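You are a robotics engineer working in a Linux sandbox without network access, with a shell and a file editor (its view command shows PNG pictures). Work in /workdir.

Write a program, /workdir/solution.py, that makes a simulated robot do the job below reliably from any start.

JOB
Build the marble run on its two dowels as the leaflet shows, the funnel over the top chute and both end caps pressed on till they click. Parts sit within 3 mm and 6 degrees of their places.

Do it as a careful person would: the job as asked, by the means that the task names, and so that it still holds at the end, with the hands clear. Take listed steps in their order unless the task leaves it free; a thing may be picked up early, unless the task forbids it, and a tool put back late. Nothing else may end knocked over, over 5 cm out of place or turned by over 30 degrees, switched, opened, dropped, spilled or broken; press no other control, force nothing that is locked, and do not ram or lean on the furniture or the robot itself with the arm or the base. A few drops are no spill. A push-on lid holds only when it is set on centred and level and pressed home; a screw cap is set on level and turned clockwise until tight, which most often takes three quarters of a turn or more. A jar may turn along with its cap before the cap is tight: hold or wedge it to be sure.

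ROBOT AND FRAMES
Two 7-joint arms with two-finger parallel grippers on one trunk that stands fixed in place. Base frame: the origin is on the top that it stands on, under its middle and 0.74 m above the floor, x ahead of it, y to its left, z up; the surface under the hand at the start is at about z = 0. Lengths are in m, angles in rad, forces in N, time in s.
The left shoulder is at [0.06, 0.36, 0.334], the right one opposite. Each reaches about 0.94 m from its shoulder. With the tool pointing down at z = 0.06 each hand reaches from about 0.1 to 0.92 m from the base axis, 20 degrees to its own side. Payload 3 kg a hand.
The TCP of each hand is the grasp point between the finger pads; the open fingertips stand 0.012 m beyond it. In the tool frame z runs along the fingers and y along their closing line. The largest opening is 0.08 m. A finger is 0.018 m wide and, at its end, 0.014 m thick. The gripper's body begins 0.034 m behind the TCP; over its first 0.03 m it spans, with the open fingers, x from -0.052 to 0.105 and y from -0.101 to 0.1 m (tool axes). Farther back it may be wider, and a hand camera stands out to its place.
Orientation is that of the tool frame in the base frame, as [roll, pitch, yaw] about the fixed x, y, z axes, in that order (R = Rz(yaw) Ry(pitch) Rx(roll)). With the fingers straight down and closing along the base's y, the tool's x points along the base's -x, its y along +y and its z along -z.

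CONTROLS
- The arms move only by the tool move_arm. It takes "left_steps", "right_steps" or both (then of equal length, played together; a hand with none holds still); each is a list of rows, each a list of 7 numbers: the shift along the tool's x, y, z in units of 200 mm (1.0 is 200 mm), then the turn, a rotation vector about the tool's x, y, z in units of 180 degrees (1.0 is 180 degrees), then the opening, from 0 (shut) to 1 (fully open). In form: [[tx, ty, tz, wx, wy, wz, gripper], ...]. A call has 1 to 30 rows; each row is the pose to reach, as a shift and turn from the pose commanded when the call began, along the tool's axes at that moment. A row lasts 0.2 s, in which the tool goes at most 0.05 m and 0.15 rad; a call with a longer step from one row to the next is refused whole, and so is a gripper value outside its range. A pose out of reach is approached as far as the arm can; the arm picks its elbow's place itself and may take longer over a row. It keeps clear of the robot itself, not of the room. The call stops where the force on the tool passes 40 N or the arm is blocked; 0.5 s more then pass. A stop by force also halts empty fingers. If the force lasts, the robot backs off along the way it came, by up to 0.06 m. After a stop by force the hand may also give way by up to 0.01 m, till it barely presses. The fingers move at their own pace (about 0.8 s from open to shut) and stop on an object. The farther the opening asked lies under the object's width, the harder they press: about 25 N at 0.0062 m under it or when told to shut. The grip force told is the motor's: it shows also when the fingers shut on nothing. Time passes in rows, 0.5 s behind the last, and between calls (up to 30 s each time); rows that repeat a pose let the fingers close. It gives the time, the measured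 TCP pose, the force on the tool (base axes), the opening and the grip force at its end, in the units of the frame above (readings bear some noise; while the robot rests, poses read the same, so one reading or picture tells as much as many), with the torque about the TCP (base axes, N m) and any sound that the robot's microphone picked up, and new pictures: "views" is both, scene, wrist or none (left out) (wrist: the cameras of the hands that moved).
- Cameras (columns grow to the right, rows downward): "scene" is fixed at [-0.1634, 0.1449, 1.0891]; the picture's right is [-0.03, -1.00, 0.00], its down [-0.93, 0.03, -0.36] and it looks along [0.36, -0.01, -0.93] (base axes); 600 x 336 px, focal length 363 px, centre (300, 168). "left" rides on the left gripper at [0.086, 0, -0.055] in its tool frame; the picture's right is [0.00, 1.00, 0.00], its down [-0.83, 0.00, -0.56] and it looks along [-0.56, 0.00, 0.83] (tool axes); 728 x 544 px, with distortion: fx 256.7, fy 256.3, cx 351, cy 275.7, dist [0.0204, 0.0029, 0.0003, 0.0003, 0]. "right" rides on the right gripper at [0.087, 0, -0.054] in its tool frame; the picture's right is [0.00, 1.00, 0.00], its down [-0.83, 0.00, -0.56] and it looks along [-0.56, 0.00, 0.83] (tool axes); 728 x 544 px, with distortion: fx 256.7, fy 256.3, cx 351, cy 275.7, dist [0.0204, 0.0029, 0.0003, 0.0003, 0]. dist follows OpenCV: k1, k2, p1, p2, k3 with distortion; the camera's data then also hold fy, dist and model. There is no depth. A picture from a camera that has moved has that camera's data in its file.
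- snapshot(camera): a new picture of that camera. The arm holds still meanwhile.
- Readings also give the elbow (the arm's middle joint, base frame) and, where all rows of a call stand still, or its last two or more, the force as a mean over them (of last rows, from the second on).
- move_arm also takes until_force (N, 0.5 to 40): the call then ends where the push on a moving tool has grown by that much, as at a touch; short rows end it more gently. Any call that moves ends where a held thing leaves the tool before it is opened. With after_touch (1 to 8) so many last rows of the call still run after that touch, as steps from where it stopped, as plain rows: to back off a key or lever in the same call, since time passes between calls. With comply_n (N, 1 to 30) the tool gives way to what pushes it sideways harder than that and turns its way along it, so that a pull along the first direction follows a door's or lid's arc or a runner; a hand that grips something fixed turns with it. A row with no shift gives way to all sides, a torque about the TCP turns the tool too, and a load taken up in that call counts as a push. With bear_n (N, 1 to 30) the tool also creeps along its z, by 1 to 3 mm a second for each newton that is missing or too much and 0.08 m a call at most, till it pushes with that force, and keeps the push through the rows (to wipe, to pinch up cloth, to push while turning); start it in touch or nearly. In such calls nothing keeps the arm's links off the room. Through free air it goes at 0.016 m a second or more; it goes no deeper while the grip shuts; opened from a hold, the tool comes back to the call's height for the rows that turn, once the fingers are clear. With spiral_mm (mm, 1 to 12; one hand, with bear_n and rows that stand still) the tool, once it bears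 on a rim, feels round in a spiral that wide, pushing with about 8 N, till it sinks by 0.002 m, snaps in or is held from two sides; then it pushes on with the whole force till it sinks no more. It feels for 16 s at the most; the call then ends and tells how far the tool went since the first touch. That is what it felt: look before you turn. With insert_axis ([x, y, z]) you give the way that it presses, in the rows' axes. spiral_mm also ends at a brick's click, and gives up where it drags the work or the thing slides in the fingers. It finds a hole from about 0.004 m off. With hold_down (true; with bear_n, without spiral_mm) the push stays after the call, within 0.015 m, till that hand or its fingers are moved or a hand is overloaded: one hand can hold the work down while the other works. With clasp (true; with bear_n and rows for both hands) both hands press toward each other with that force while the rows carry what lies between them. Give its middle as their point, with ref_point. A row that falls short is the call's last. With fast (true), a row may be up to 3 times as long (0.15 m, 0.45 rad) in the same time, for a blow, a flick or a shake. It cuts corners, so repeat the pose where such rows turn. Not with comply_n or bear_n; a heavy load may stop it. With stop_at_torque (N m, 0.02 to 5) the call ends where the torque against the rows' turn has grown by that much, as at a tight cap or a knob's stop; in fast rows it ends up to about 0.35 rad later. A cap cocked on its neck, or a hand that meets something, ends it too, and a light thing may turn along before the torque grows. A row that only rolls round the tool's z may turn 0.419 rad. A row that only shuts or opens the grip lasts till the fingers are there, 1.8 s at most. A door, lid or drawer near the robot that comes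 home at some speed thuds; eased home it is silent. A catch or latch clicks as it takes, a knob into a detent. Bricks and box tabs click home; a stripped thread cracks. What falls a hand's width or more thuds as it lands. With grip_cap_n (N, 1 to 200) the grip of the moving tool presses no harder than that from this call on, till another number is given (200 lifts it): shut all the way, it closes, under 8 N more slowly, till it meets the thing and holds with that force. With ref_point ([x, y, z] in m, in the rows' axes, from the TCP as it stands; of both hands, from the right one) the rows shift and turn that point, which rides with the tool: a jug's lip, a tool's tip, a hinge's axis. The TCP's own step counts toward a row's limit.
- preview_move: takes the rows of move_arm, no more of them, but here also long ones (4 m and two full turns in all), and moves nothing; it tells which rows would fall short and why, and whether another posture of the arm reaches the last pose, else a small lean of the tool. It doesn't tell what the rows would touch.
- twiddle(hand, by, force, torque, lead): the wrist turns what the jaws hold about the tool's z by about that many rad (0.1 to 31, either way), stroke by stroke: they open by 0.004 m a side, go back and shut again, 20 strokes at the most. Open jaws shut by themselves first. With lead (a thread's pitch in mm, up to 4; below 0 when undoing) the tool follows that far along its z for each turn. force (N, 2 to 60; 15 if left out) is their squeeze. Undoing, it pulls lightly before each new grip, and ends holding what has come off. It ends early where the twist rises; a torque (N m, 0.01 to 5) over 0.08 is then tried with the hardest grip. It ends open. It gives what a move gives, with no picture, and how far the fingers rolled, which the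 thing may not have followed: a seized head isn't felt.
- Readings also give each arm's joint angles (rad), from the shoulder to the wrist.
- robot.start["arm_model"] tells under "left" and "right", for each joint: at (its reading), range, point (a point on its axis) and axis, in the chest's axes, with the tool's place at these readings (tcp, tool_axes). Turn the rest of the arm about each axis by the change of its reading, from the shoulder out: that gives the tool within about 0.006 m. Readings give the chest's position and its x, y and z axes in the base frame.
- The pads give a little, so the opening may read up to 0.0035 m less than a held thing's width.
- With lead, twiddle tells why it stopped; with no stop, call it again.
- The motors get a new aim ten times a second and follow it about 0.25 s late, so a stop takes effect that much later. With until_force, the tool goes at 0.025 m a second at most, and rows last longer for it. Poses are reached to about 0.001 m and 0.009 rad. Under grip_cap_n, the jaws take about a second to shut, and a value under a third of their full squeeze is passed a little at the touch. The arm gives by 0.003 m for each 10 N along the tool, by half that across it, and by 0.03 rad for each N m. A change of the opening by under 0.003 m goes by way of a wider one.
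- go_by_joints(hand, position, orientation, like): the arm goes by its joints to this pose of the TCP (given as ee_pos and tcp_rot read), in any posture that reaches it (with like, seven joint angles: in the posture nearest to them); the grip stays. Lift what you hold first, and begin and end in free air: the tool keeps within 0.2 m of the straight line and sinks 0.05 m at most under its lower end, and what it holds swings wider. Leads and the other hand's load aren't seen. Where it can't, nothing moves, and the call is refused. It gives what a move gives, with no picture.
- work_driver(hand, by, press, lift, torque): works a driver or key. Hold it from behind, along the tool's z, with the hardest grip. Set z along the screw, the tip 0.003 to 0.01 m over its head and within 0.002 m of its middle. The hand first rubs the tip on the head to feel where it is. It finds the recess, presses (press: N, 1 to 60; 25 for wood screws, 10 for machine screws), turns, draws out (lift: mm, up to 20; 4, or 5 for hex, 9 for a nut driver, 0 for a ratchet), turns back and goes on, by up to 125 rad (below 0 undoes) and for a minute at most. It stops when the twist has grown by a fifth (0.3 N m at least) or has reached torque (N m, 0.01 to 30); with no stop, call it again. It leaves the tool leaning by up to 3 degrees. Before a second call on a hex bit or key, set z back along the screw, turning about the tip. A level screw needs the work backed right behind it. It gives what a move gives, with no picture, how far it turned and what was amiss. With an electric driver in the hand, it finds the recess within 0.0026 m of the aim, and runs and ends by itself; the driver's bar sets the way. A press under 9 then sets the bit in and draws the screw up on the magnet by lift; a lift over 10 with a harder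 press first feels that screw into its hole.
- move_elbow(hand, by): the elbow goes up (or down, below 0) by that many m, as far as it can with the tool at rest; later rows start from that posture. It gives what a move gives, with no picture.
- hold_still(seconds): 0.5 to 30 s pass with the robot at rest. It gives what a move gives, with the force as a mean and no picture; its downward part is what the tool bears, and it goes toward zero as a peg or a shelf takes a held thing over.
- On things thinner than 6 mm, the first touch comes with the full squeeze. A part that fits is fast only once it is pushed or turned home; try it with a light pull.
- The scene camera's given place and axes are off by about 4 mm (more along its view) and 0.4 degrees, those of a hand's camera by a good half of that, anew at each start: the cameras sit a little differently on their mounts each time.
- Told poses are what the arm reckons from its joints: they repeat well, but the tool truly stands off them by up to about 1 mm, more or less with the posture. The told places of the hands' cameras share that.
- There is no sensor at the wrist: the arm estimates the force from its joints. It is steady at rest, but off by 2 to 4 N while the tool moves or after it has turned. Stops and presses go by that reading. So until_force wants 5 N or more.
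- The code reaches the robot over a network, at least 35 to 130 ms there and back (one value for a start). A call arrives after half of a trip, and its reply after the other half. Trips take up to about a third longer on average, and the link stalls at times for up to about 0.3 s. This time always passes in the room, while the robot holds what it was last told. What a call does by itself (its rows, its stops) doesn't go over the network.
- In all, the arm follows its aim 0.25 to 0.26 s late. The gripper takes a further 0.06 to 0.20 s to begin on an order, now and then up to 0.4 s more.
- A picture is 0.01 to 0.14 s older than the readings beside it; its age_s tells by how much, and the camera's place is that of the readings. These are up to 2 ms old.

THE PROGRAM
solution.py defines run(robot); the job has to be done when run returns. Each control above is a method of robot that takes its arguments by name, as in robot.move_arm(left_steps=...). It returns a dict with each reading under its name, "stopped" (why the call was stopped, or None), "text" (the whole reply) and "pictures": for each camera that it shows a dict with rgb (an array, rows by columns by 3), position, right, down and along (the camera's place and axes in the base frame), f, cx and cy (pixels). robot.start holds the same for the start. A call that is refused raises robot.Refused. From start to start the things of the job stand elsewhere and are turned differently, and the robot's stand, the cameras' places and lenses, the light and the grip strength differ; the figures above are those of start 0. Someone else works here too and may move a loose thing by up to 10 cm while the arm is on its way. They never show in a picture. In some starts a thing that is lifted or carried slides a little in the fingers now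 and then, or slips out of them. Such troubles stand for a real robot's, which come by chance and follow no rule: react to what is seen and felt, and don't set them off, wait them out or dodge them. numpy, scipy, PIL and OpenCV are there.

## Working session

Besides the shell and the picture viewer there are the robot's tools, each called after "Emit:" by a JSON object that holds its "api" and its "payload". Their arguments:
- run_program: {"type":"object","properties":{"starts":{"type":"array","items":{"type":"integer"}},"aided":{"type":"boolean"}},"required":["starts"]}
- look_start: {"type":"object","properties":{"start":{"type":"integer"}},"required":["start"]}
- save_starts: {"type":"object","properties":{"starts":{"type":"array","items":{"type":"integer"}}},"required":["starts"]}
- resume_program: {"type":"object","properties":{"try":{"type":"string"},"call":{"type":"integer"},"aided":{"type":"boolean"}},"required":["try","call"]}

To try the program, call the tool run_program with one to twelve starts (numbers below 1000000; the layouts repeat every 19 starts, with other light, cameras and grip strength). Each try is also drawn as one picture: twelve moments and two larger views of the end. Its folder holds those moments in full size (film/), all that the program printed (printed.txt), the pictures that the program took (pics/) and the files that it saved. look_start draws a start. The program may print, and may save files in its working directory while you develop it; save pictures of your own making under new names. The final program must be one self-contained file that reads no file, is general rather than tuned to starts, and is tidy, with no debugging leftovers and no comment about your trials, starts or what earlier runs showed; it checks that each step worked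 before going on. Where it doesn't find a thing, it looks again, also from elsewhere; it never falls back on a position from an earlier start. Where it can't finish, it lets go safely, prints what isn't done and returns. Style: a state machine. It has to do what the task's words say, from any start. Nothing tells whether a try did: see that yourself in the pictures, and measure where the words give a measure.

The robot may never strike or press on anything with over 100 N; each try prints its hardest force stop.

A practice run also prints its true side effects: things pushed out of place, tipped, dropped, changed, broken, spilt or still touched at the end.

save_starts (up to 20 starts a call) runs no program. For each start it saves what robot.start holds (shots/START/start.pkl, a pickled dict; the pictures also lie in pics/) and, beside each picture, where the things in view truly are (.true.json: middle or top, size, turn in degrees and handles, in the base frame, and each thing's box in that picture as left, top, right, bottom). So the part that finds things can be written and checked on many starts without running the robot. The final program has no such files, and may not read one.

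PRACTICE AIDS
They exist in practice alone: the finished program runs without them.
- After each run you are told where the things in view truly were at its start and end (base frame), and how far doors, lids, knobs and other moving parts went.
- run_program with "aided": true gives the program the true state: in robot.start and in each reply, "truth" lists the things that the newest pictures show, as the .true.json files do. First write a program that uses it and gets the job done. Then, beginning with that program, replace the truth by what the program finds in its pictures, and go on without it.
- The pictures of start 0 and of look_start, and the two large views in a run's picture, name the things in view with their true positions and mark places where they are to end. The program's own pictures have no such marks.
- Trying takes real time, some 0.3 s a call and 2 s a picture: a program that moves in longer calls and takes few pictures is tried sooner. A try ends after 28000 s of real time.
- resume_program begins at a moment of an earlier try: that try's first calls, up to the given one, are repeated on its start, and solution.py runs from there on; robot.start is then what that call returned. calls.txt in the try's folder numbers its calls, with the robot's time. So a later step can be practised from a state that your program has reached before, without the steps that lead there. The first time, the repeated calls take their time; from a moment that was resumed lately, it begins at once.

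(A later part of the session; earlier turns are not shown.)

Emit:
{"api": "run_program", "payload": {"starts": [20,21,22,23,24,25,26,27,28], "aided": true}}

```text
start 20: the program ran to its end; ended at 55 s after 17 calls; force stops 0; side effects: none; picture: runs/009_start20/film.png
truly, at the start (base frame, m): catch cup middle [0.253, 0.066, 0.009], turned 34.0 degrees; short spacer middle [0.47, -0.003, 0.012], turned -109.0 degrees; medium spacer middle [0.278, -0.101, 0.024], turned -56.0 degrees; marble chute middle [0.446, 0.381, 0.013], turned 3.0 degrees; short spacer middle [0.56, -0.216, 0.009], turned 41.0 degrees; long spacer middle [0.572, -0.194, 0.036], turned -51.0 degrees; marble chute middle [0.38, 0.272, 0.034], turned -180.0 degrees; long spacer middle [0.341, -0.269, 0.036], turned 90.0 degrees; marble chute middle [0.38, 0.224, 0.034], turned -180.0 degrees; marble funnel middle [0.222, -0.219, 0.016], turned -140.0 degrees; red end cap middle [0.461, 0.068, 0.007], turned 101.0 degrees; red end cap middle [0.239, 0.146, 0.007], turned 159.0 degrees; marble run leaflet middle [0.622, 0.095, 0.133], turned -90.0 degrees; marble run base middle [0.365, 0.045, 0.123], turned -90.0 degrees; spacer rack middle [0.365, -0.185, 0.015], turned -90.0 degrees; chute rest middle [0.38, 0.272, 0.022], turned -90.0 degrees
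truly, at the end (base frame, m): catch cup middle [0.253, 0.066, 0.009], turned 34.0 degrees; medium spacer middle [0.278, -0.101, 0.024], turned -56.0 degrees; marble chute middle [0.446, 0.381, 0.013], turned 3.0 degrees; short spacer middle [0.56, -0.216, 0.009], turned 41.0 degrees; long spacer middle [0.572, -0.194, 0.036], turned -51.0 degrees; marble chute middle [0.38, 0.272, 0.034], turned -180.0 degrees; short spacer middle [0.13, -0.098, 0.012], turned 94.0 degrees; long spacer middle [0.341, -0.269, 0.036], turned 90.0 degrees; marble chute middle [0.38, 0.224, 0.034], turned -180.0 degrees; marble funnel middle [0.222, -0.219, 0.016], turned -140.0 degrees; red end cap middle [0.461, 0.068, 0.007], turned 101.0 degrees; red end cap middle [0.239, 0.146, 0.007], turned 159.0 degrees; white goal middle [0.29, -0.811, 0.04], turned -90.0 degrees; chute rest middle [0.38, 0.272, 0.022], turned -90.0 degrees; marble run base middle [0.365, 0.045, 0.123], turned -90.0 degrees; red peg player middle [0.364, -0.811, 0.032], turned -90.0 degrees

start 21: the program ran to its end; ended at 54 s after 17 calls; force stops 0; side effects: none; picture: runs/009_start21/film.png
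truly, at the start (base frame, m): catch cup middle [0.226, 0.089, 0.009], turned -26.0 degrees; short spacer middle [0.478, 0.063, 0.012], turned 104.0 degrees; medium spacer middle [0.435, -0.129, 0.024], turned 90.0 degrees; marble chute middle [0.306, 0.385, 0.017], turned -6.0 degrees; short spacer middle [0.474, 0.166, 0.012], turned -139.0 degrees; long spacer middle [0.287, -0.165, 0.04], turned 151.0 degrees; marble chute middle [0.358, 0.304, 0.034], turned -164.0 degrees; short spacer middle [0.486, 0.115, 0.012], turned -126.0 degrees; long spacer middle [0.484, -0.076, 0.036], turned 172.0 degrees; marble chute middle [0.371, 0.258, 0.034], turned -164.0 degrees; marble funnel middle [0.129, -0.065, 0.014], turned -141.0 degrees; red end cap middle [0.469, 0.016, 0.007], turned -172.0 degrees; red end cap middle [0.259, 0.023, 0.007], turned 60.0 degrees; marble run leaflet middle [0.623, 0.051, 0.133], turned -91.0 degrees; marble run base middle [0.365, 0.045, 0.123], turned -90.0 degrees; chute rest middle [0.358, 0.304, 0.022], turned -74.0 degrees
truly, at the end (base frame, m): catch cup middle [0.226, 0.089, 0.009], turned -26.0 degrees; short spacer middle [0.478, 0.063, 0.012], turned 104.0 degrees; medium spacer middle [0.435, -0.129, 0.024], turned 90.0 degrees; marble chute middle [0.306, 0.385, 0.017], turned -6.0 degrees; short spacer middle [0.474, 0.166, 0.012], turned -139.0 degrees; long spacer middle [0.287, -0.165, 0.04], turned 151.0 degrees; marble chute middle [0.358, 0.304, 0.034], turned -164.0 degrees; short spacer middle [0.486, 0.115, 0.012], turned -126.0 degrees; long spacer middle [0.484, -0.076, 0.036], turned 172.0 degrees; marble chute middle [0.371, 0.258, 0.034], turned -164.0 degrees; marble funnel middle [0.129, -0.065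, 0.014], turned -141.0 degrees; red end cap middle [0.259, 0.023, 0.007], turned 60.0 degrees; white goal middle [0.29, -0.811, 0.04], turned -90.0 degrees; chute rest middle [0.358, 0.304, 0.022], turned -74.0 degrees; marble run base middle [0.365, 0.045, 0.123], turned -90.0 degrees; red peg player middle [0.364, -0.811, 0.032], turned -90.0 degrees

start 22: the program ran to its end; ended at 53 s after 17 calls; force stops 0; side effects: none; picture: runs/009_start22/film.png
truly, at the start (base frame, m): catch cup middle [0.256, 0.334, 0.009], turned -60.0 degrees; short spacer middle [0.193, 0.288, 0.012], turned -27.0 degrees; medium spacer middle [0.461, 0.219, 0.024], turned -3.0 degrees; marble chute middle [0.182, 0.674, 0.016], turned -161.0 degrees; short spacer middle [0.201, 0.328, 0.012], turned 92.0 degrees; long spacer middle [0.468, 0.385, 0.036], turned 159.0 degrees; marble chute middle [0.251, 0.571, 0.034], turned -179.0 degrees; short spacer middle [0.387, 0.034, 0.012], turned -70.0 degrees; long spacer middle [0.599, 0.092, 0.036], turned 172.0 degrees; marble chute middle [0.252, 0.523, 0.034], turned -179.0 degrees; marble funnel middle [0.283, 0.096, 0.023], turned 69.0 degrees; red end cap middle [0.212, 0.405, 0.007], turned -146.0 degrees; red end cap middle [0.2, 0.241, 0.007], turned 86.0 degrees; long rail middle [0.365, -0.009, 0.027], turned 0.0 degrees; long rail middle [0.365, -0.043, 0.027], turned 0.0 degrees; end rail middle [0.365, -0.077, 0.02], turned 0.0 degrees
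truly, at the end (base frame, m): catch cup middle [0.256, 0.334, 0.009], turned -60.0 degrees; short spacer middle [0.193, 0.288, 0.012], turned -27.0 degrees; medium spacer middle [0.461, 0.219, 0.024], turned -3.0 degrees; marble chute middle [0.182, 0.674, 0.016], turned -161.0 degrees; short spacer middle [0.201, 0.328, 0.012], turned 92.0 degrees; marble chute middle [0.251, 0.571, 0.034], turned -179.0 degrees; short spacer middle [0.387, 0.034, 0.012], turned -70.0 degrees; long spacer middle [0.599, 0.092, 0.036], turned 172.0 degrees; marble chute middle [0.252, 0.523, 0.034], turned -179.0 degrees; marble funnel middle [0.283, 0.096, 0.023], turned 69.0 degrees; red end cap middle [0.212, 0.405, 0.007], turned -146.0 degrees; red end cap middle [0.2, 0.241, 0.007], turned 86.0 degrees; spacer rack middle [0.365, 0.115, 0.015], turned -90.0 degrees; marble run base middle [0.365, 0.345, 0.123], turned -90.0 degrees; white goal middle [0.29, -0.511, 0.04], turned -90.0 degrees; long rail middle [0.365, -0.009, 0.027], turned 0.0 degrees

start 23: the program ran to its end; ended at 53 s after 17 calls; force stops 0; side effects: none; picture: runs/009_start23/film.png
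truly, at the start (base frame, m): catch cup middle [0.265, 0.019, 0.009], turned -37.0 degrees; short spacer middle [0.307, -0.22, 0.016], turned -79.0 degrees; medium spacer middle [0.196, -0.242, 0.024], turned -110.0 degrees; marble chute middle [0.361, 0.343, 0.034], turned -168.0 degrees; short spacer middle [0.143, -0.223, 0.012], turned 177.0 degrees; long spacer middle [0.488, -0.083, 0.036], turned -155.0 degrees; marble chute middle [0.37, 0.296, 0.034], turned -168.0 degrees; short spacer middle [0.47, -0.027, 0.012], turned -138.0 degrees; long spacer middle [0.287, -0.137, 0.04], turned -176.0 degrees; marble chute middle [0.185, 0.194, 0.013], turned 85.0 degrees; marble funnel middle [0.2, -0.131, 0.014], turned -56.0 degrees; red end cap middle [0.25, 0.148, 0.007], turned 153.0 degrees; red end cap middle [0.152, -0.04, 0.007], turned -68.0 degrees; marble run leaflet middle [0.629, 0.045, 0.133], turned -90.0 degrees; marble run base middle [0.365, 0.045, 0.123], turned -90.0 degrees; chute rest middle [0.37, 0.296, 0.022], turned -78.0 degrees
truly, at the end (base frame, m): catch cup middle [0.265, 0.019, 0.009], turned -37.0 degrees; short spacer middle [0.307, -0.22, 0.016], turned -79.0 degrees; medium spacer middle [0.196, -0.242, 0.024], turned -110.0 degrees; marble chute middle [0.361, 0.343, 0.034], turned -168.0 degrees; short spacer middle [0.143, -0.223, 0.012], turned 177.0 degrees; long spacer middle [0.488, -0.083, 0.036], turned -155.0 degrees; marble chute middle [0.37, 0.296, 0.034], turned -168.0 degrees; short spacer middle [0.47, -0.027, 0.012], turned -138.0 degrees; long spacer middle [0.287, -0.137, 0.04], turned -176.0 degrees; marble chute middle [0.185, 0.194, 0.013], turned 85.0 degrees; marble funnel middle [0.2, -0.131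, 0.014], turned -56.0 degrees; red end cap middle [0.25, 0.148, 0.007], turned 153.0 degrees; red end cap middle [0.152, -0.04, 0.007], turned -68.0 degrees; white goal middle [0.29, -0.811, 0.04], turned -90.0 degrees; chute rest middle [0.37, 0.296, 0.022], turned -78.0 degrees; marble run base middle [0.365, 0.045, 0.123], turned -90.0 degrees

start 24: the program ran to its end; ended at 55 s after 17 calls; force stops 0; side effects: none; picture: runs/009_start24/film.png
truly, at the start (base frame, m): catch cup middle [0.173, -0.153, 0.009], turned 109.0 degrees; short spacer middle [0.276, -0.143, 0.012], turned 91.0 degrees; medium spacer middle [0.271, -0.102, 0.024], turned 92.0 degrees; marble chute middle [0.397, 0.377, 0.013], turned -180.0 degrees; short spacer middle [0.567, -0.247, 0.012], turned 20.0 degrees; long spacer middle [0.445, -0.148, 0.036], turned 18.0 degrees; marble chute middle [0.365, 0.235, 0.034], turned -180.0 degrees; short spacer middle [0.478, -0.305, 0.012], turned 81.0 degrees; long spacer middle [0.488, -0.072, 0.036], turned -86.0 degrees; marble chute middle [0.365, 0.187, 0.034], turned -180.0 degrees; marble funnel middle [0.265, -0.223, 0.023], turned -96.0 degrees; red end cap middle [0.258, 0.032, 0.007], turned -73.0 degrees; red end cap middle [0.187, -0.026, 0.007], turned 167.0 degrees; marble run leaflet middle [0.621, 0.006, 0.133], turned -90.0 degrees; marble run base middle [0.365, -0.005, 0.123], turned -90.0 degrees; chute rest middle [0.365, 0.235, 0.022], turned -90.0 degrees
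truly, at the end (base frame, m): catch cup middle [0.173, -0.153, 0.009], turned 109.0 degrees; short spacer middle [0.276, -0.143, 0.012], turned 91.0 degrees; medium spacer middle [0.271, -0.102, 0.024], turned 92.0 degrees; marble chute middle [0.397, 0.377, 0.013], turned -180.0 degrees; short spacer middle [0.567, -0.247, 0.012], turned 20.0 degrees; long spacer middle [0.445, -0.148, 0.036], turned 18.0 degrees; marble chute middle [0.365, 0.235, 0.034], turned -180.0 degrees; short spacer middle [0.478, -0.305, 0.012], turned 81.0 degrees; long spacer middle [0.488, -0.072, 0.036], turned -86.0 degrees; marble chute middle [0.365, 0.187, 0.034], turned -180.0 degrees; marble funnel middle [0.265, -0.223, 0.023], turned -96.0 degrees; red end cap middle [0.258, 0.032, 0.007], turned -73.0 degrees; red end cap middle [0.187, -0.026, 0.007], turned 167.0 degrees; chute rest middle [0.365, 0.235, 0.022], turned -90.0 degrees; white goal middle [0.29, -0.861, 0.04], turned -90.0 degrees; marble run base middle [0.365, -0.005, 0.123], turned -90.0 degrees

start 25: the program ran to its end; ended at 54 s after 17 calls; force stops 0; side effects: none; picture: runs/009_start25/film.png
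truly, at the start (base frame, m): catch cup middle [0.262, 0.01, 0.009], turned 92.0 degrees; short spacer middle [0.23, -0.217, 0.016], turned 129.0 degrees; medium spacer middle [0.396, -0.265, 0.024], turned -103.0 degrees; marble chute middle [0.276, 0.426, 0.015], turned -8.0 degrees; short spacer middle [0.483, -0.068, 0.012], turned 134.0 degrees; long spacer middle [0.31, -0.195, 0.04], turned 76.0 degrees; marble chute middle [0.31, 0.325, 0.034], turned -174.0 degrees; short spacer middle [0.472, 0.007, 0.012], turned -163.0 degrees; long spacer middle [0.296, -0.128, 0.04], turned 175.0 degrees; marble chute middle [0.315, 0.278, 0.034], turned -174.0 degrees; marble funnel middle [0.232, -0.101, 0.016], turned 97.0 degrees; red end cap middle [0.479, 0.092, 0.007], turned 82.0 degrees; red end cap middle [0.197, 0.04, 0.007], turned 122.0 degrees; marble run leaflet middle [0.619, 0.052, 0.133], turned -90.0 degrees; chute rest middle [0.31, 0.325, 0.022], turned -84.0 degrees; marble run base middle [0.365, 0.045, 0.123], turned -90.0 degrees
truly, at the end (base frame, m): catch cup middle [0.262, 0.01, 0.009], turned 92.0 degrees; short spacer middle [0.23, -0.217, 0.016], turned 129.0 degrees; medium spacer middle [0.396, -0.265, 0.024], turned -103.0 degrees; marble chute middle [0.276, 0.426, 0.015], turned -8.0 degrees; short spacer middle [0.483, -0.068, 0.012], turned 134.0 degrees; long spacer middle [0.31, -0.195, 0.04], turned 76.0 degrees; marble chute middle [0.31, 0.325, 0.034], turned -174.0 degrees; short spacer middle [0.472, 0.007, 0.012], turned -163.0 degrees; long spacer middle [0.296, -0.128, 0.04], turned 175.0 degrees; marble chute middle [0.315, 0.278, 0.034], turned -174.0 degrees; marble funnel middle [0.232, -0.101, 0.016],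 turned 97.0 degrees; red end cap middle [0.479, 0.092, 0.007], turned 82.0 degrees; red end cap middle [0.197, 0.04, 0.007], turned 122.0 degrees; white goal middle [0.29, -0.811, 0.04], turned -90.0 degrees; chute rest middle [0.31, 0.325, 0.022], turned -84.0 degrees; marble run base middle [0.365, 0.045, 0.123], turned -90.0 degrees

start 26: the program ran to its end; ended at 53 s after 17 calls; force stops 0; side effects: none; picture: runs/009_start26/film.png
truly, at the start (base frame, m): catch cup middle [0.469, 0.118, 0.009], turned 6.0 degrees; short spacer middle [0.185, -0.001, 0.012], turned 53.0 degrees; medium spacer middle [0.158, 0.061, 0.024], turned 130.0 degrees; marble chute middle [0.321, 0.352, 0.034], turned -174.0 degrees; short spacer middle [0.468, -0.062, 0.012], turned 69.0 degrees; long spacer middle [0.135, -0.196, 0.009], turned -85.0 degrees; marble chute middle [0.326, 0.304, 0.034], turned -174.0 degrees; short spacer middle [0.522, -0.254, 0.012], turned 105.0 degrees; long spacer middle [0.47, 0.006, 0.036], turned -11.0 degrees; marble chute middle [0.331, 0.256, 0.034], turned -174.0 degrees; marble funnel middle [0.248, -0.163, 0.023], turned -54.0 degrees; red end cap middle [0.233, 0.121, 0.007], turned 172.0 degrees; red end cap middle [0.257, 0.017, 0.007], turned -177.0 degrees; marble run leaflet middle [0.629, 0.045, 0.133], turned -90.0 degrees; chute rest middle [0.326, 0.304, 0.022], turned -84.0 degrees; marble run base middle [0.365, 0.045, 0.123], turned -90.0 degrees
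truly, at the end (base frame, m): catch cup middle [0.469, 0.118, 0.009], turned 6.0 degrees; short spacer middle [0.185, -0.001, 0.012], turned 53.0 degrees; medium spacer middle [0.158, 0.061, 0.024], turned 130.0 degrees; marble chute middle [0.321, 0.352, 0.034], turned -174.0 degrees; short spacer middle [0.468, -0.062, 0.012], turned 69.0 degrees; long spacer middle [0.135, -0.196, 0.009], turned -85.0 degrees; marble chute middle [0.326, 0.304, 0.034], turned -174.0 degrees; short spacer middle [0.522, -0.254, 0.012], turned 105.0 degrees; marble chute middle [0.331, 0.256, 0.034], turned -174.0 degrees; marble funnel middle [0.248, -0.163, 0.023], turned -54.0 degrees; red end cap middle [0.233, 0.121, 0.007], turned 172.0 degrees; red end cap middle [0.257, 0.017, 0.007], turned -177.0 degrees; white goal middle [0.29, -0.811, 0.04], turned -90.0 degrees; chute rest middle [0.326, 0.304, 0.022], turned -84.0 degrees; marble run base middle [0.365, 0.045, 0.123], turned -90.0 degrees; red peg player middle [0.364, -0.811, 0.032], turned -90.0 degrees

start 27: the program ran to its end; ended at 53 s after 17 calls; force stops 0; side effects: none; picture: runs/009_start27/film.png
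truly, at the start (base frame, m): catch cup middle [0.177, 0.131, 0.009], turned -32.0 degrees; short spacer middle [0.485, -0.088, 0.012], turned 13.0 degrees; medium spacer middle [0.148, -0.212, 0.024], turned -123.0 degrees; marble chute middle [0.338, 0.4, 0.013], turned 8.0 degrees; short spacer middle [0.205, -0.052, 0.012], turned -103.0 degrees; long spacer middle [0.49, -0.016, 0.036], turned 157.0 degrees; marble chute middle [0.346, 0.271, 0.034], turned 179.0 degrees; short spacer middle [0.246, 0.104, 0.012], turned -100.0 degrees; long spacer middle [0.534, -0.242, 0.036], turned -4.0 degrees; marble chute middle [0.345, 0.223, 0.034], turned 179.0 degrees; marble funnel middle [0.136, -0.072, 0.014], turned -74.0 degrees; red end cap middle [0.463, 0.127, 0.007], turned -6.0 degrees; red end cap middle [0.16, 0.076, 0.007], turned 177.0 degrees; marble run leaflet middle [0.629, 0.045, 0.133], turned -90.0 degrees; marble run base middle [0.365, 0.045, 0.123], turned -90.0 degrees; spacer rack middle [0.365, -0.185, 0.015], turned -90.0 degrees
truly, at the end (base frame, m): catch cup middle [0.177, 0.131, 0.009], turned -32.0 degrees; short spacer middle [0.485, -0.088, 0.012], turned 13.0 degrees; medium spacer middle [0.148, -0.212, 0.024], turned -123.0 degrees; marble chute middle [0.338, 0.4, 0.013], turned 8.0 degrees; short spacer middle [0.205, -0.052, 0.012], turned -103.0 degrees; long spacer middle [0.49, -0.016, 0.036], turned 157.0 degrees; marble chute middle [0.346, 0.271, 0.034], turned 179.0 degrees; short spacer middle [0.246, 0.104, 0.012], turned -100.0 degrees; long spacer middle [0.534, -0.242, 0.036], turned -4.0 degrees; marble chute middle [0.345, 0.223, 0.034], turned 179.0 degrees; marble funnel middle [0.136, -0.072, 0.014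], turned -74.0 degrees; red end cap middle [0.463, 0.127, 0.007], turned -6.0 degrees; red end cap middle [0.16, 0.076, 0.007], turned 177.0 degrees; white goal middle [0.29, -0.811, 0.04], turned -90.0 degrees; chute rest middle [0.346, 0.271, 0.022], turned -91.0 degrees; marble run base middle [0.365, 0.045, 0.123], turned -90.0 degrees

start 28: the program crashed; ended at 27 s after 10 calls; force stops 1, the hardest at 40 N; side effects: none; picture: runs/009_start28/film.png
truly, at the start (base frame, m): catch cup middle [0.174, 0.212, 0.009], turned 110.0 degrees; short spacer middle [0.227, -0.012, 0.012], turned 146.0 degrees; medium spacer middle [0.236, -0.215, 0.024], turned 132.0 degrees; marble chute middle [0.306, 0.433, 0.013], turned 173.0 degrees; short spacer middle [0.44, 0.01, 0.012], turned 119.0 degrees; long spacer middle [0.431, 0.073, 0.036], turned 166.0 degrees; marble chute middle [0.3, 0.324, 0.034], turned 177.0 degrees; short spacer middle [0.108, -0.084, 0.012], turned 168.0 degrees; long spacer middle [0.334, -0.213, 0.036], turned 28.0 degrees; marble chute middle [0.297, 0.276, 0.034], turned 177.0 degrees; marble funnel middle [0.228, -0.131, 0.023], turned -168.0 degrees; red end cap middle [0.171, 0.059, 0.007], turned 137.0 degrees; red end cap middle [0.158, 0.131, 0.007], turned -22.0 degrees; marble run leaflet middle [0.579, 0.095, 0.133], turned -90.0 degrees; chute rest middle [0.3, 0.324, 0.022], turned -93.0 degrees; marble run base middle [0.315, 0.095, 0.123], turned -90.0 degrees
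truly, at the end (base frame, m): catch cup middle [0.174, 0.212, 0.009], turned 110.0 degrees; short spacer middle [0.227, -0.012, 0.012], turned 146.0 degrees; medium spacer middle [0.236, -0.215, 0.024], turned 132.0 degrees; marble chute middle [0.306, 0.433, 0.013], turned 173.0 degrees; short spacer middle [0.44, 0.01, 0.012], turned 119.0 degrees; long spacer middle [0.431, 0.073, 0.036], turned 166.0 degrees; marble chute middle [0.3, 0.324, 0.034], turned 177.0 degrees; short spacer middle [0.108, -0.084, 0.012], turned 168.0 degrees; long spacer middle [0.334, -0.213, 0.036], turned 28.0 degrees; marble chute middle [0.297, 0.276, 0.034], turned 177.0 degrees; marble funnel middle [0.228, -0.131, 0.023], turned -168.0 degrees; red end cap middle [0.171, 0.059, 0.007], turned 137.0 degrees; red end cap middle [0.158, 0.131, 0.007], turned -22.0 degrees; marble run leaflet middle [0.579, 0.095, 0.133], turned -90.0 degrees; spacer rack middle [0.315, -0.127, 0.015], turned -93.0 degrees; long rail middle [0.315, -0.259, 0.027], turned 0.0 degrees
                                                                                                                                                                                                                                                                                                                                                                                                                                                                                                                                                                                                                                                                                                                                                                                                                                                                                                                                                                                                                                                                                                                                                                                                                                                                                                                                                                                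                                                                                                                                                                                                                                                                                                                                              
Traceback (most recent call last):
  File "solution.py", line 335, in run
    try: _run(REC)
         ~~~~^^^^^
  File "solution.py", line 300, in run
    arms[o].park(); a=arms[s]; a.parked=False
    ~~~~~~~~~~~~^^
  File "solution.py", line 287, in park
    self.follow(self.arc(goal))
    ~~~~~~~~~~~^^^^^^^^^^^^^^^^
  File "solution.py", line 224, in follow
    raise Trouble(stopped or f"the {self.side} hand fell short of its pose")
<run_path>.Trouble: stopped in row 7 (right hand): the force on the tool passed its limit at 40 N (the readings are from after the stop); the commanded pose is now the measured one
```

Emit:
{"api": "run_program", "payload": {"starts": [29,30,31,32,33,34,35,36,37], "aided": true}}

```text
start 29: the program ran to its end; ended at 53 s after 17 calls; force stops 0; side effects: none; picture: runs/010_start29/film.png
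truly, at the start (base frame, m): catch cup middle [0.488, -0.074, 0.009], turned 156.0 degrees; medium spacer middle [0.147, -0.087, 0.024], turned 22.0 degrees; marble chute middle [0.379, 0.402, 0.013], turned 163.0 degrees; short spacer middle [0.426, -0.26, 0.012], turned 95.0 degrees; long spacer middle [0.48, -0.001, 0.036], turned 70.0 degrees; marble chute middle [0.369, 0.278, 0.034], turned -177.0 degrees; long spacer middle [0.265, -0.034, 0.036], turned 47.0 degrees; marble chute middle [0.371, 0.23, 0.034], turned -177.0 degrees; marble funnel middle [0.154, -0.207, 0.014], turned 125.0 degrees; red end cap middle [0.166, 0.137, 0.007], turned -16.0 degrees; red end cap middle [0.119, 0.04, 0.007], turned 133.0 degrees; marble run leaflet middle [0.629, 0.045, 0.133], turned -90.0 degrees; marble run base middle [0.365, 0.045, 0.123], turned -90.0 degrees; chute rest middle [0.369, 0.278, 0.022], turned -87.0 degrees; spacer rack middle [0.363, -0.173, 0.015], turned -87.0 degrees; long rail middle [0.365, -0.309, 0.027], turned 0.0 degrees
truly, at the end (base frame, m): catch cup middle [0.488, -0.074, 0.009], turned 156.0 degrees; short spacer middle [0.228, 0.019, 0.012], turned 83.0 degrees; medium spacer middle [0.147, -0.087, 0.024], turned 22.0 degrees; marble chute middle [0.379, 0.402, 0.013], turned 163.0 degrees; short spacer middle [0.426, -0.26, 0.012], turned 95.0 degrees; long spacer middle [0.48, -0.001, 0.036], turned 70.0 degrees; marble chute middle [0.369, 0.278, 0.034], turned -177.0 degrees; short spacer middle [0.292, -0.126, 0.016], turned -78.0 degrees; long spacer middle [0.265, -0.034, 0.036], turned 47.0 degrees; marble chute middle [0.371, 0.23, 0.034], turned -177.0 degrees; marble funnel middle [0.154, -0.207, 0.014], turned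 125.0 degrees; red end cap middle [0.166, 0.137, 0.007], turned -16.0 degrees; red end cap middle [0.119, 0.04, 0.007], turned 133.0 degrees; white goal middle [0.29, -0.811, 0.04], turned -90.0 degrees; chute rest middle [0.369, 0.278, 0.022], turned -87.0 degrees; marble run base middle [0.365, 0.045, 0.123], turned -90.0 degrees

start 30: the program crashed; ended at 2 s after 2 calls; force stops 1, the hardest at 40 N; side effects: none; picture: runs/010_start30/film.png
truly, at the start (base frame, m): catch cup middle [0.479, 0.39, 0.009], turned -32.0 degrees; short spacer middle [0.254, 0.295, 0.012], turned 32.0 degrees; medium spacer middle [0.473, 0.149, 0.024], turned -165.0 degrees; marble chute middle [0.286, 0.662, 0.034], turned 164.0 degrees; short spacer middle [0.245, 0.409, 0.012], turned -138.0 degrees; long spacer middle [0.22, 0.19, 0.036], turned -48.0 degrees; marble chute middle [0.273, 0.616, 0.034], turned 164.0 degrees; short spacer middle [0.461, 0.271, 0.012], turned 110.0 degrees; long spacer middle [0.195, 0.291, 0.036], turned -90.0 degrees; marble chute middle [0.244, 0.578, 0.034], turned 165.0 degrees; marble funnel middle [0.183, 0.064, 0.023], turned 28.0 degrees; red end cap middle [0.478, 0.451, 0.007], turned -48.0 degrees; red end cap middle [0.48, 0.195, 0.007], turned 98.0 degrees; chute rest middle [0.273, 0.616, 0.022], turned -106.0 degrees; marble run leaflet middle [0.629, 0.345, 0.133], turned -90.0 degrees; marble run base middle [0.365, 0.345, 0.123], turned -90.0 degrees
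truly, at the end (base frame, m): catch cup middle [0.479, 0.39, 0.009], turned -32.0 degrees; short spacer middle [0.254, 0.295, 0.012], turned 32.0 degrees; medium spacer middle [0.473, 0.149, 0.024], turned -165.0 degrees; marble chute middle [0.286, 0.662, 0.034], turned 164.0 degrees; short spacer middle [0.245, 0.409, 0.012], turned -138.0 degrees; long spacer middle [0.22, 0.19, 0.036], turned -48.0 degrees; marble chute middle [0.273, 0.616, 0.034], turned 164.0 degrees; short spacer middle [0.461, 0.271, 0.012], turned 110.0 degrees; long spacer middle [0.195, 0.291, 0.036], turned -90.0 degrees; marble chute middle [0.244, 0.578, 0.034], turned 165.0 degrees; marble funnel middle [0.183, 0.064, 0.023], turned 28.0 degrees; red end cap middle [0.478, 0.451, 0.007], turned -48.0 degrees; red end cap middle [0.48, 0.195, 0.007], turned 98.0 degrees; chute rest middle [0.273, 0.616, 0.022], turned -106.0 degrees; marble run leaflet middle [0.629, 0.345, 0.133], turned -90.0 degrees; long rail middle [0.365, -0.009, 0.027], turned 0.0 degrees
                                                                                                                                                                                                                                                                                                                                                                                                                                                                                                                                                                                                                                                                                                                                                                                                                                                                                                                                                                                                                                                                                                                                                                                                                                                                                                                                                                                       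                                                                                                                                                          
Traceback (most recent call last):
  File "solution.py", line 335, in run
    try: _run(REC)
         ~~~~^^^^^
  File "solution.py", line 298, in run
    for a in arms.values(): a.move(at_height(a.aim,max(TRAVEL_Z,a.aim[2,3])))
                            ~~~~~~^^^^^^^^^^^^^^^^^^^^^^^^^^^^^^^^^^^^^^^^^^^
  File "solution.py", line 253, in move
    return self.follow(self.line(goal, step) + [goal] * rest, **options)
           ~~~~~~~~~~~^^^^^^^^^^^^^^^^^^^^^^^^^^^^^^^^^^^^^^^^^^^^^^^^^^
  File "solution.py", line 224, in follow
    raise Trouble(stopped or f"the {self.side} hand fell short of its pose")
<run_path>.Trouble: stopped in row 2 (right hand): the force on the tool passed its limit at 40 N (the readings are from after the stop); the commanded pose is now the measured one

start 31: the program ran to its end; ended at 54 s after 17 calls; force stops 0; side effects: none; picture: runs/010_start31/film.png
truly, at the start (base frame, m): catch cup middle [0.123, 0.021, 0.009], turned 95.0 degrees; short spacer middle [0.177, -0.035, 0.012], turned 120.0 degrees; medium spacer middle [0.488, -0.012, 0.024], turned -8.0 degrees; marble chute middle [0.366, 0.331, 0.034], turned -177.0 degrees; short spacer middle [0.239, -0.025, 0.012], turned 57.0 degrees; long spacer middle [0.268, -0.243, 0.04], turned 44.0 degrees; marble chute middle [0.368, 0.283, 0.034], turned -177.0 degrees; short spacer middle [0.243, 0.018, 0.012], turned -155.0 degrees; long spacer middle [0.113, -0.135, 0.036], turned 162.0 degrees; marble chute middle [0.371, 0.235, 0.034], turned -177.0 degrees; marble funnel middle [0.453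, -0.164, 0.021], turned 8.0 degrees; red end cap middle [0.252, 0.116, 0.007], turned 34.0 degrees; red end cap middle [0.24, -0.095, 0.007], turned 98.0 degrees; marble run leaflet middle [0.624, 0.058, 0.133], turned -89.0 degrees; marble run base middle [0.365, 0.045, 0.123], turned -90.0 degrees; chute rest middle [0.368, 0.283, 0.022], turned -87.0 degrees
truly, at the end (base frame, m): catch cup middle [0.123, 0.021, 0.009], turned 95.0 degrees; short spacer middle [0.177, -0.035, 0.012], turned 120.0 degrees; marble chute middle [0.366, 0.331, 0.034], turned -177.0 degrees; short spacer middle [0.239, -0.025, 0.012], turned 57.0 degrees; long spacer middle [0.268, -0.243, 0.04], turned 44.0 degrees; marble chute middle [0.368, 0.283, 0.034], turned -177.0 degrees; short spacer middle [0.243, 0.018, 0.012], turned -155.0 degrees; long spacer middle [0.113, -0.135, 0.036], turned 162.0 degrees; marble chute middle [0.371, 0.235, 0.034], turned -177.0 degrees; marble funnel middle [0.453, -0.164, 0.021], turned 8.0 degrees; red end cap middle [0.252, 0.116, 0.007], turned 34.0 degrees; red end cap middle [0.24, -0.095, 0.007], turned 98.0 degrees; white goal middle [0.29, -0.811, 0.04], turned -90.0 degrees; chute rest middle [0.368, 0.283, 0.022], turned -87.0 degrees; marble run base middle [0.365, 0.045, 0.123], turned -90.0 degrees; red peg player middle [0.364, -0.811, 0.032], turned -90.0 degrees

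start 32: the program ran to its end; ended at 53 s after 17 calls; force stops 0; side effects: none; picture: runs/010_start32/film.png
truly, at the start (base frame, m): catch cup middle [0.117, 0.013, 0.009], turned 143.0 degrees; short spacer middle [0.478, 0.004, 0.012], turned 72.0 degrees; medium spacer middle [0.461, 0.114, 0.024], turned 137.0 degrees; marble chute middle [0.323, 0.361, 0.034], turned -164.0 degrees; short spacer middle [0.273, 0.022, 0.012], turned 38.0 degrees; long spacer middle [0.372, -0.265, 0.036], turned -70.0 degrees; marble chute middle [0.337, 0.315, 0.034], turned -164.0 degrees; short spacer middle [0.468, -0.088, 0.012], turned -54.0 degrees; long spacer middle [0.276, -0.138, 0.04], turned 68.0 degrees; marble chute middle [0.35, 0.269, 0.034], turned -164.0 degrees; marble funnel middle [0.3, -0.228, 0.016], turned 57.0 degrees; red end cap middle [0.22, 0.137, 0.007], turned 31.0 degrees; red end cap middle [0.22, 0.035, 0.007], turned 45.0 degrees; marble run leaflet middle [0.625, 0.057, 0.133], turned -90.0 degrees; marble run base middle [0.365, 0.045, 0.123], turned -90.0 degrees; chute rest middle [0.337, 0.315, 0.022], turned -74.0 degrees
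truly, at the end (base frame, m): catch cup middle [0.117, 0.013, 0.009], turned 143.0 degrees; short spacer middle [0.478, 0.004, 0.012], turned 72.0 degrees; medium spacer middle [0.461, 0.114, 0.024], turned 137.0 degrees; marble chute middle [0.323, 0.361, 0.034], turned -164.0 degrees; short spacer middle [0.273, 0.022, 0.012], turned 38.0 degrees; long spacer middle [0.372, -0.265, 0.036], turned -70.0 degrees; marble chute middle [0.337, 0.315, 0.034], turned -164.0 degrees; short spacer middle [0.468, -0.088, 0.012], turned -54.0 degrees; long spacer middle [0.276, -0.138, 0.04], turned 68.0 degrees; marble chute middle [0.35, 0.269, 0.034], turned -164.0 degrees; marble funnel middle [0.3, -0.228, 0.016], turned 57.0 degrees; red end cap middle [0.22, 0.137, 0.007], turned 31.0 degrees; red end cap middle [0.22, 0.035, 0.007], turned 45.0 degrees; white goal middle [0.29, -0.811, 0.04], turned -90.0 degrees; chute rest middle [0.337, 0.315, 0.022], turned -74.0 degrees; marble run base middle [0.365, 0.045, 0.123], turned -90.0 degrees

start 33: the program ran to its end; ended at 53 s after 17 calls; force stops 0; side effects: none; picture: runs/010_start33/film.png
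truly, at the start (base frame, m): catch cup middle [0.18, 0.108, 0.009], turned 71.0 degrees; short spacer middle [0.193, -0.105, 0.012], turned 66.0 degrees; medium spacer middle [0.45, -0.024, 0.024], turned -80.0 degrees; marble chute middle [0.335, 0.296, 0.034], turned 168.0 degrees; short spacer middle [0.129, -0.123, 0.012], turned 135.0 degrees; long spacer middle [0.583, -0.295, 0.036], turned -29.0 degrees; marble chute middle [0.325, 0.249, 0.034], turned 168.0 degrees; short spacer middle [0.47, -0.076, 0.012], turned 74.0 degrees; long spacer middle [0.481, -0.159, 0.036], turned -143.0 degrees; marble chute middle [0.316, 0.202, 0.034], turned 168.0 degrees; marble funnel middle [0.286, -0.241, 0.023], turned -50.0 degrees; red end cap middle [0.132, 0.031, 0.007], turned 169.0 degrees; red end cap middle [0.257, -0.043, 0.007], turned 150.0 degrees; marble run leaflet middle [0.629, -0.005, 0.133], turned -90.0 degrees; marble run base middle [0.365, -0.005, 0.123], turned -90.0 degrees
truly, at the end (base frame, m): catch cup middle [0.18, 0.108, 0.009], turned 71.0 degrees; short spacer middle [0.193, -0.105, 0.012], turned 66.0 degrees; medium spacer middle [0.45, -0.024, 0.024], turned -80.0 degrees; marble chute middle [0.335, 0.296, 0.034], turned 168.0 degrees; short spacer middle [0.129, -0.123, 0.012], turned 135.0 degrees; long spacer middle [0.583, -0.295, 0.036], turned -29.0 degrees; marble chute middle [0.325, 0.249, 0.034], turned 168.0 degrees; short spacer middle [0.47, -0.076, 0.012], turned 74.0 degrees; long spacer middle [0.481, -0.159, 0.036], turned -143.0 degrees; marble chute middle [0.316, 0.202, 0.034], turned 168.0 degrees; marble funnel middle [0.286, -0.241, 0.023], turned -50.0 degrees; red end cap middle [0.132, 0.031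, 0.007], turned 169.0 degrees; red end cap middle [0.257, -0.043, 0.007], turned 150.0 degrees; chute rest middle [0.325, 0.249, 0.022], turned -102.0 degrees; white goal middle [0.29, -0.861, 0.04], turned -90.0 degrees; marble run base middle [0.365, -0.005, 0.123], turned -90.0 degrees

start 34: the program ran to its end; ended at 54 s after 17 calls; force stops 0; side effects: none; picture: runs/010_start34/film.png
truly, at the start (base frame, m): catch cup middle [0.191, 0.093, 0.009], turned -117.0 degrees; short spacer middle [0.494, -0.068, 0.012], turned -41.0 degrees; medium spacer middle [0.322, -0.235, 0.028], turned -125.0 degrees; marble chute middle [0.306, 0.37, 0.034], turned 175.0 degrees; short spacer middle [0.465, 0.118, 0.012], turned 21.0 degrees; long spacer middle [0.495, -0.002, 0.036], turned 4.0 degrees; marble chute middle [0.302, 0.322, 0.034], turned 175.0 degrees; short spacer middle [0.225, -0.019, 0.012], turned -102.0 degrees; long spacer middle [0.43, -0.268, 0.036], turned 3.0 degrees; marble chute middle [0.297, 0.275, 0.034], turned 175.0 degrees; marble funnel middle [0.148, -0.195, 0.014], turned 55.0 degrees; red end cap middle [0.127, 0.072, 0.007], turned -73.0 degrees; red end cap middle [0.162, -0.079, 0.007], turned 89.0 degrees; marble run leaflet middle [0.629, 0.045, 0.133], turned -90.0 degrees; marble run base middle [0.365, 0.045, 0.123], turned -90.0 degrees; chute rest middle [0.302, 0.322, 0.022], turned -95.0 degrees
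truly, at the end (base frame, m): catch cup middle [0.191, 0.093, 0.009], turned -117.0 degrees; short spacer middle [0.494, -0.068, 0.012], turned -41.0 degrees; medium spacer middle [0.322, -0.235, 0.028], turned -125.0 degrees; marble chute middle [0.306, 0.37, 0.034], turned 175.0 degrees; short spacer middle [0.465, 0.118, 0.012], turned 21.0 degrees; long spacer middle [0.495, -0.002, 0.036], turned 4.0 degrees; marble chute middle [0.302, 0.322, 0.034], turned 175.0 degrees; short spacer middle [0.225, -0.019, 0.012], turned -102.0 degrees; long spacer middle [0.43, -0.268, 0.036], turned 3.0 degrees; marble chute middle [0.297, 0.275, 0.034], turned 175.0 degrees; marble funnel middle [0.148, -0.195, 0.014], turned 55.0 degrees; red end cap middle [0.127, 0.072, 0.007], turned -73.0 degrees; red end cap middle [0.162, -0.079, 0.007], turned 89.0 degrees; white goal middle [0.29, -0.811, 0.04], turned -90.0 degrees; chute rest middle [0.302, 0.322, 0.022], turned -95.0 degrees; marble run base middle [0.365, 0.045, 0.123], turned -90.0 degrees

start 35: the program ran to its end; ended at 53 s after 17 calls; force stops 0; side effects: none; picture: runs/010_start35/film.png
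truly, at the start (base frame, m): catch cup middle [0.247, 0.384, 0.009], turned -170.0 degrees; short spacer middle [0.472, 0.342, 0.012], turned 28.0 degrees; medium spacer middle [0.589, -0.018, 0.024], turned -157.0 degrees; marble chute middle [0.26, 0.613, 0.013], turned -3.0 degrees; short spacer middle [0.141, -0.032, 0.012], turned 36.0 degrees; long spacer middle [0.47, 0.17, 0.036], turned -75.0 degrees; marble chute middle [0.252, 0.514, 0.034], turned -174.0 degrees; short spacer middle [0.293, -0.011, 0.016], turned 36.0 degrees; long spacer middle [0.468, 0.297, 0.036], turned 167.0 degrees; marble chute middle [0.257, 0.466, 0.034], turned -174.0 degrees; marble funnel middle [0.249, 0.114, 0.014], turned -11.0 degrees; red end cap middle [0.252, 0.265, 0.007], turned 2.0 degrees; red end cap middle [0.206, 0.189, 0.007], turned 23.0 degrees; marble run leaflet middle [0.629, 0.245, 0.133], turned -90.0 degrees; spacer rack middle [0.365, 0.015, 0.015], turned -90.0 degrees; long rail middle [0.365, -0.109, 0.027], turned 0.0 degrees
truly, at the end (base frame, m): catch cup middle [0.247, 0.384, 0.009], turned -170.0 degrees; short spacer middle [0.472, 0.342, 0.012], turned 28.0 degrees; medium spacer middle [0.589, -0.018, 0.024], turned -157.0 degrees; marble chute middle [0.26, 0.613, 0.013], turned -3.0 degrees; short spacer middle [0.141, -0.032, 0.012], turned 36.0 degrees; long spacer middle [0.47, 0.17, 0.036], turned -75.0 degrees; marble chute middle [0.252, 0.514, 0.034], turned -174.0 degrees; short spacer middle [0.293, -0.011, 0.016], turned 36.0 degrees; long spacer middle [0.468, 0.297, 0.036], turned 167.0 degrees; marble chute middle [0.257, 0.466, 0.034], turned -174.0 degrees; marble funnel middle [0.249, 0.114, 0.014], turned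 -11.0 degrees; red end cap middle [0.252, 0.265, 0.007], turned 2.0 degrees; red end cap middle [0.206, 0.189, 0.007], turned 23.0 degrees; white goal middle [0.29, -0.611, 0.04], turned -90.0 degrees; marble run base middle [0.365, 0.245, 0.123], turned -90.0 degrees; blue peg player middle [0.364, -0.659, 0.032], turned -90.0 degrees

start 36: the program ran to its end; ended at 53 s after 17 calls; force stops 0; side effects: none; picture: runs/010_start36/film.png
truly, at the start (base frame, m): catch cup middle [0.489, 0.106, 0.009], turned -9.0 degrees; short spacer middle [0.458, -0.076, 0.012], turned -157.0 degrees; medium spacer middle [0.46, 0.057, 0.024], turned -177.0 degrees; marble chute middle [0.326, 0.364, 0.034], turned -176.0 degrees; short spacer middle [0.195, -0.226, 0.016], turned -21.0 degrees; long spacer middle [0.507, -0.246, 0.036], turned 8.0 degrees; marble chute middle [0.329, 0.316, 0.034], turned -176.0 degrees; short spacer middle [0.289, -0.221, 0.016], turned 30.0 degrees; long spacer middle [0.267, 0.132, 0.036], turned 115.0 degrees; marble chute middle [0.333, 0.268, 0.034], turned -176.0 degrees; marble funnel middle [0.219, -0.031, 0.014], turned -80.0 degrees; red end cap middle [0.468, 0.001, 0.007], turned -46.0 degrees; red end cap middle [0.275, -0.111, 0.007], turned 1.0 degrees; marble run leaflet middle [0.626, 0.045, 0.133], turned -90.0 degrees; chute rest middle [0.329, 0.316, 0.022], turned -86.0 degrees; marble run base middle [0.365, 0.045, 0.123], turned -90.0 degrees
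truly, at the end (base frame, m): catch cup middle [0.489, 0.106, 0.009], turned -9.0 degrees; short spacer middle [0.458, -0.076, 0.012], turned -157.0 degrees; medium spacer middle [0.46, 0.057, 0.024], turned -177.0 degrees; marble chute middle [0.326, 0.364, 0.034], turned -176.0 degrees; short spacer middle [0.195, -0.226, 0.016], turned -21.0 degrees; long spacer middle [0.507, -0.246, 0.036], turned 8.0 degrees; marble chute middle [0.329, 0.316, 0.034], turned -176.0 degrees; short spacer middle [0.289, -0.221, 0.016], turned 30.0 degrees; long spacer middle [0.267, 0.132, 0.036], turned 115.0 degrees; marble chute middle [0.333, 0.268, 0.034], turned -176.0 degrees; marble funnel middle [0.219, -0.031, 0.014], turned -80.0 degrees; red end cap middle [0.275, -0.111, 0.007], turned 1.0 degrees; white goal middle [0.29, -0.811, 0.04], turned -90.0 degrees; chute rest middle [0.329, 0.316, 0.022], turned -86.0 degrees; marble run base middle [0.365, 0.045, 0.123], turned -90.0 degrees; red peg player middle [0.364, -0.811, 0.032], turned -90.0 degrees

start 37: the program ran to its end; ended at 54 s after 17 calls; force stops 0; side effects: none; picture: runs/010_start37/film.png
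truly, at the start (base frame, m): catch cup middle [0.273, 0.184, 0.009], turned 80.0 degrees; short spacer middle [0.415, -0.269, 0.012], turned 122.0 degrees; medium spacer middle [0.551, -0.218, 0.024], turned -132.0 degrees; marble chute middle [0.283, 0.401, 0.015], turned 168.0 degrees; short spacer middle [0.324, -0.184, 0.016], turned 126.0 degrees; long spacer middle [0.232, -0.252, 0.036], turned 158.0 degrees; marble chute middle [0.375, 0.316, 0.034], turned -170.0 degrees; short spacer middle [0.482, 0.02, 0.012], turned -145.0 degrees; long spacer middle [0.394, -0.118, 0.036], turned 86.0 degrees; marble chute middle [0.192, 0.162, 0.013], turned 89.0 degrees; marble funnel middle [0.25, -0.172, 0.018], turned -77.0 degrees; red end cap middle [0.252, 0.094, 0.007], turned -124.0 degrees; red end cap middle [0.267, -0.007, 0.007], turned 165.0 degrees; marble run leaflet middle [0.629, 0.045, 0.133], turned -90.0 degrees; chute rest middle [0.375, 0.316, 0.022], turned -80.0 degrees; marble run base middle [0.365, 0.045, 0.123], turned -90.0 degrees
truly, at the end (base frame, m): catch cup middle [0.273, 0.184, 0.009], turned 80.0 degrees; short spacer middle [0.415, -0.269, 0.012], turned 122.0 degrees; medium spacer middle [0.551, -0.218, 0.024], turned -132.0 degrees; marble chute middle [0.283, 0.401, 0.015], turned 168.0 degrees; short spacer middle [0.324, -0.184, 0.016], turned 126.0 degrees; long spacer middle [0.232, -0.252, 0.036], turned 158.0 degrees; marble chute middle [0.375, 0.316, 0.034], turned -170.0 degrees; long spacer middle [0.394, -0.118, 0.036], turned 86.0 degrees; marble chute middle [0.192, 0.162, 0.013], turned 89.0 degrees; marble funnel middle [0.25, -0.172, 0.018], turned -77.0 degrees; red end cap middle [0.252, 0.094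, 0.007], turned -124.0 degrees; red end cap middle [0.267, -0.007, 0.007], turned 165.0 degrees; white goal middle [0.29, -0.811, 0.04], turned -90.0 degrees; marble run base middle [0.365, 0.045, 0.123], turned -90.0 degrees; chute rest middle [0.375, 0.316, 0.022], turned -80.0 degrees; red peg player middle [0.364, -0.811, 0.032], turned -90.0 degrees
```

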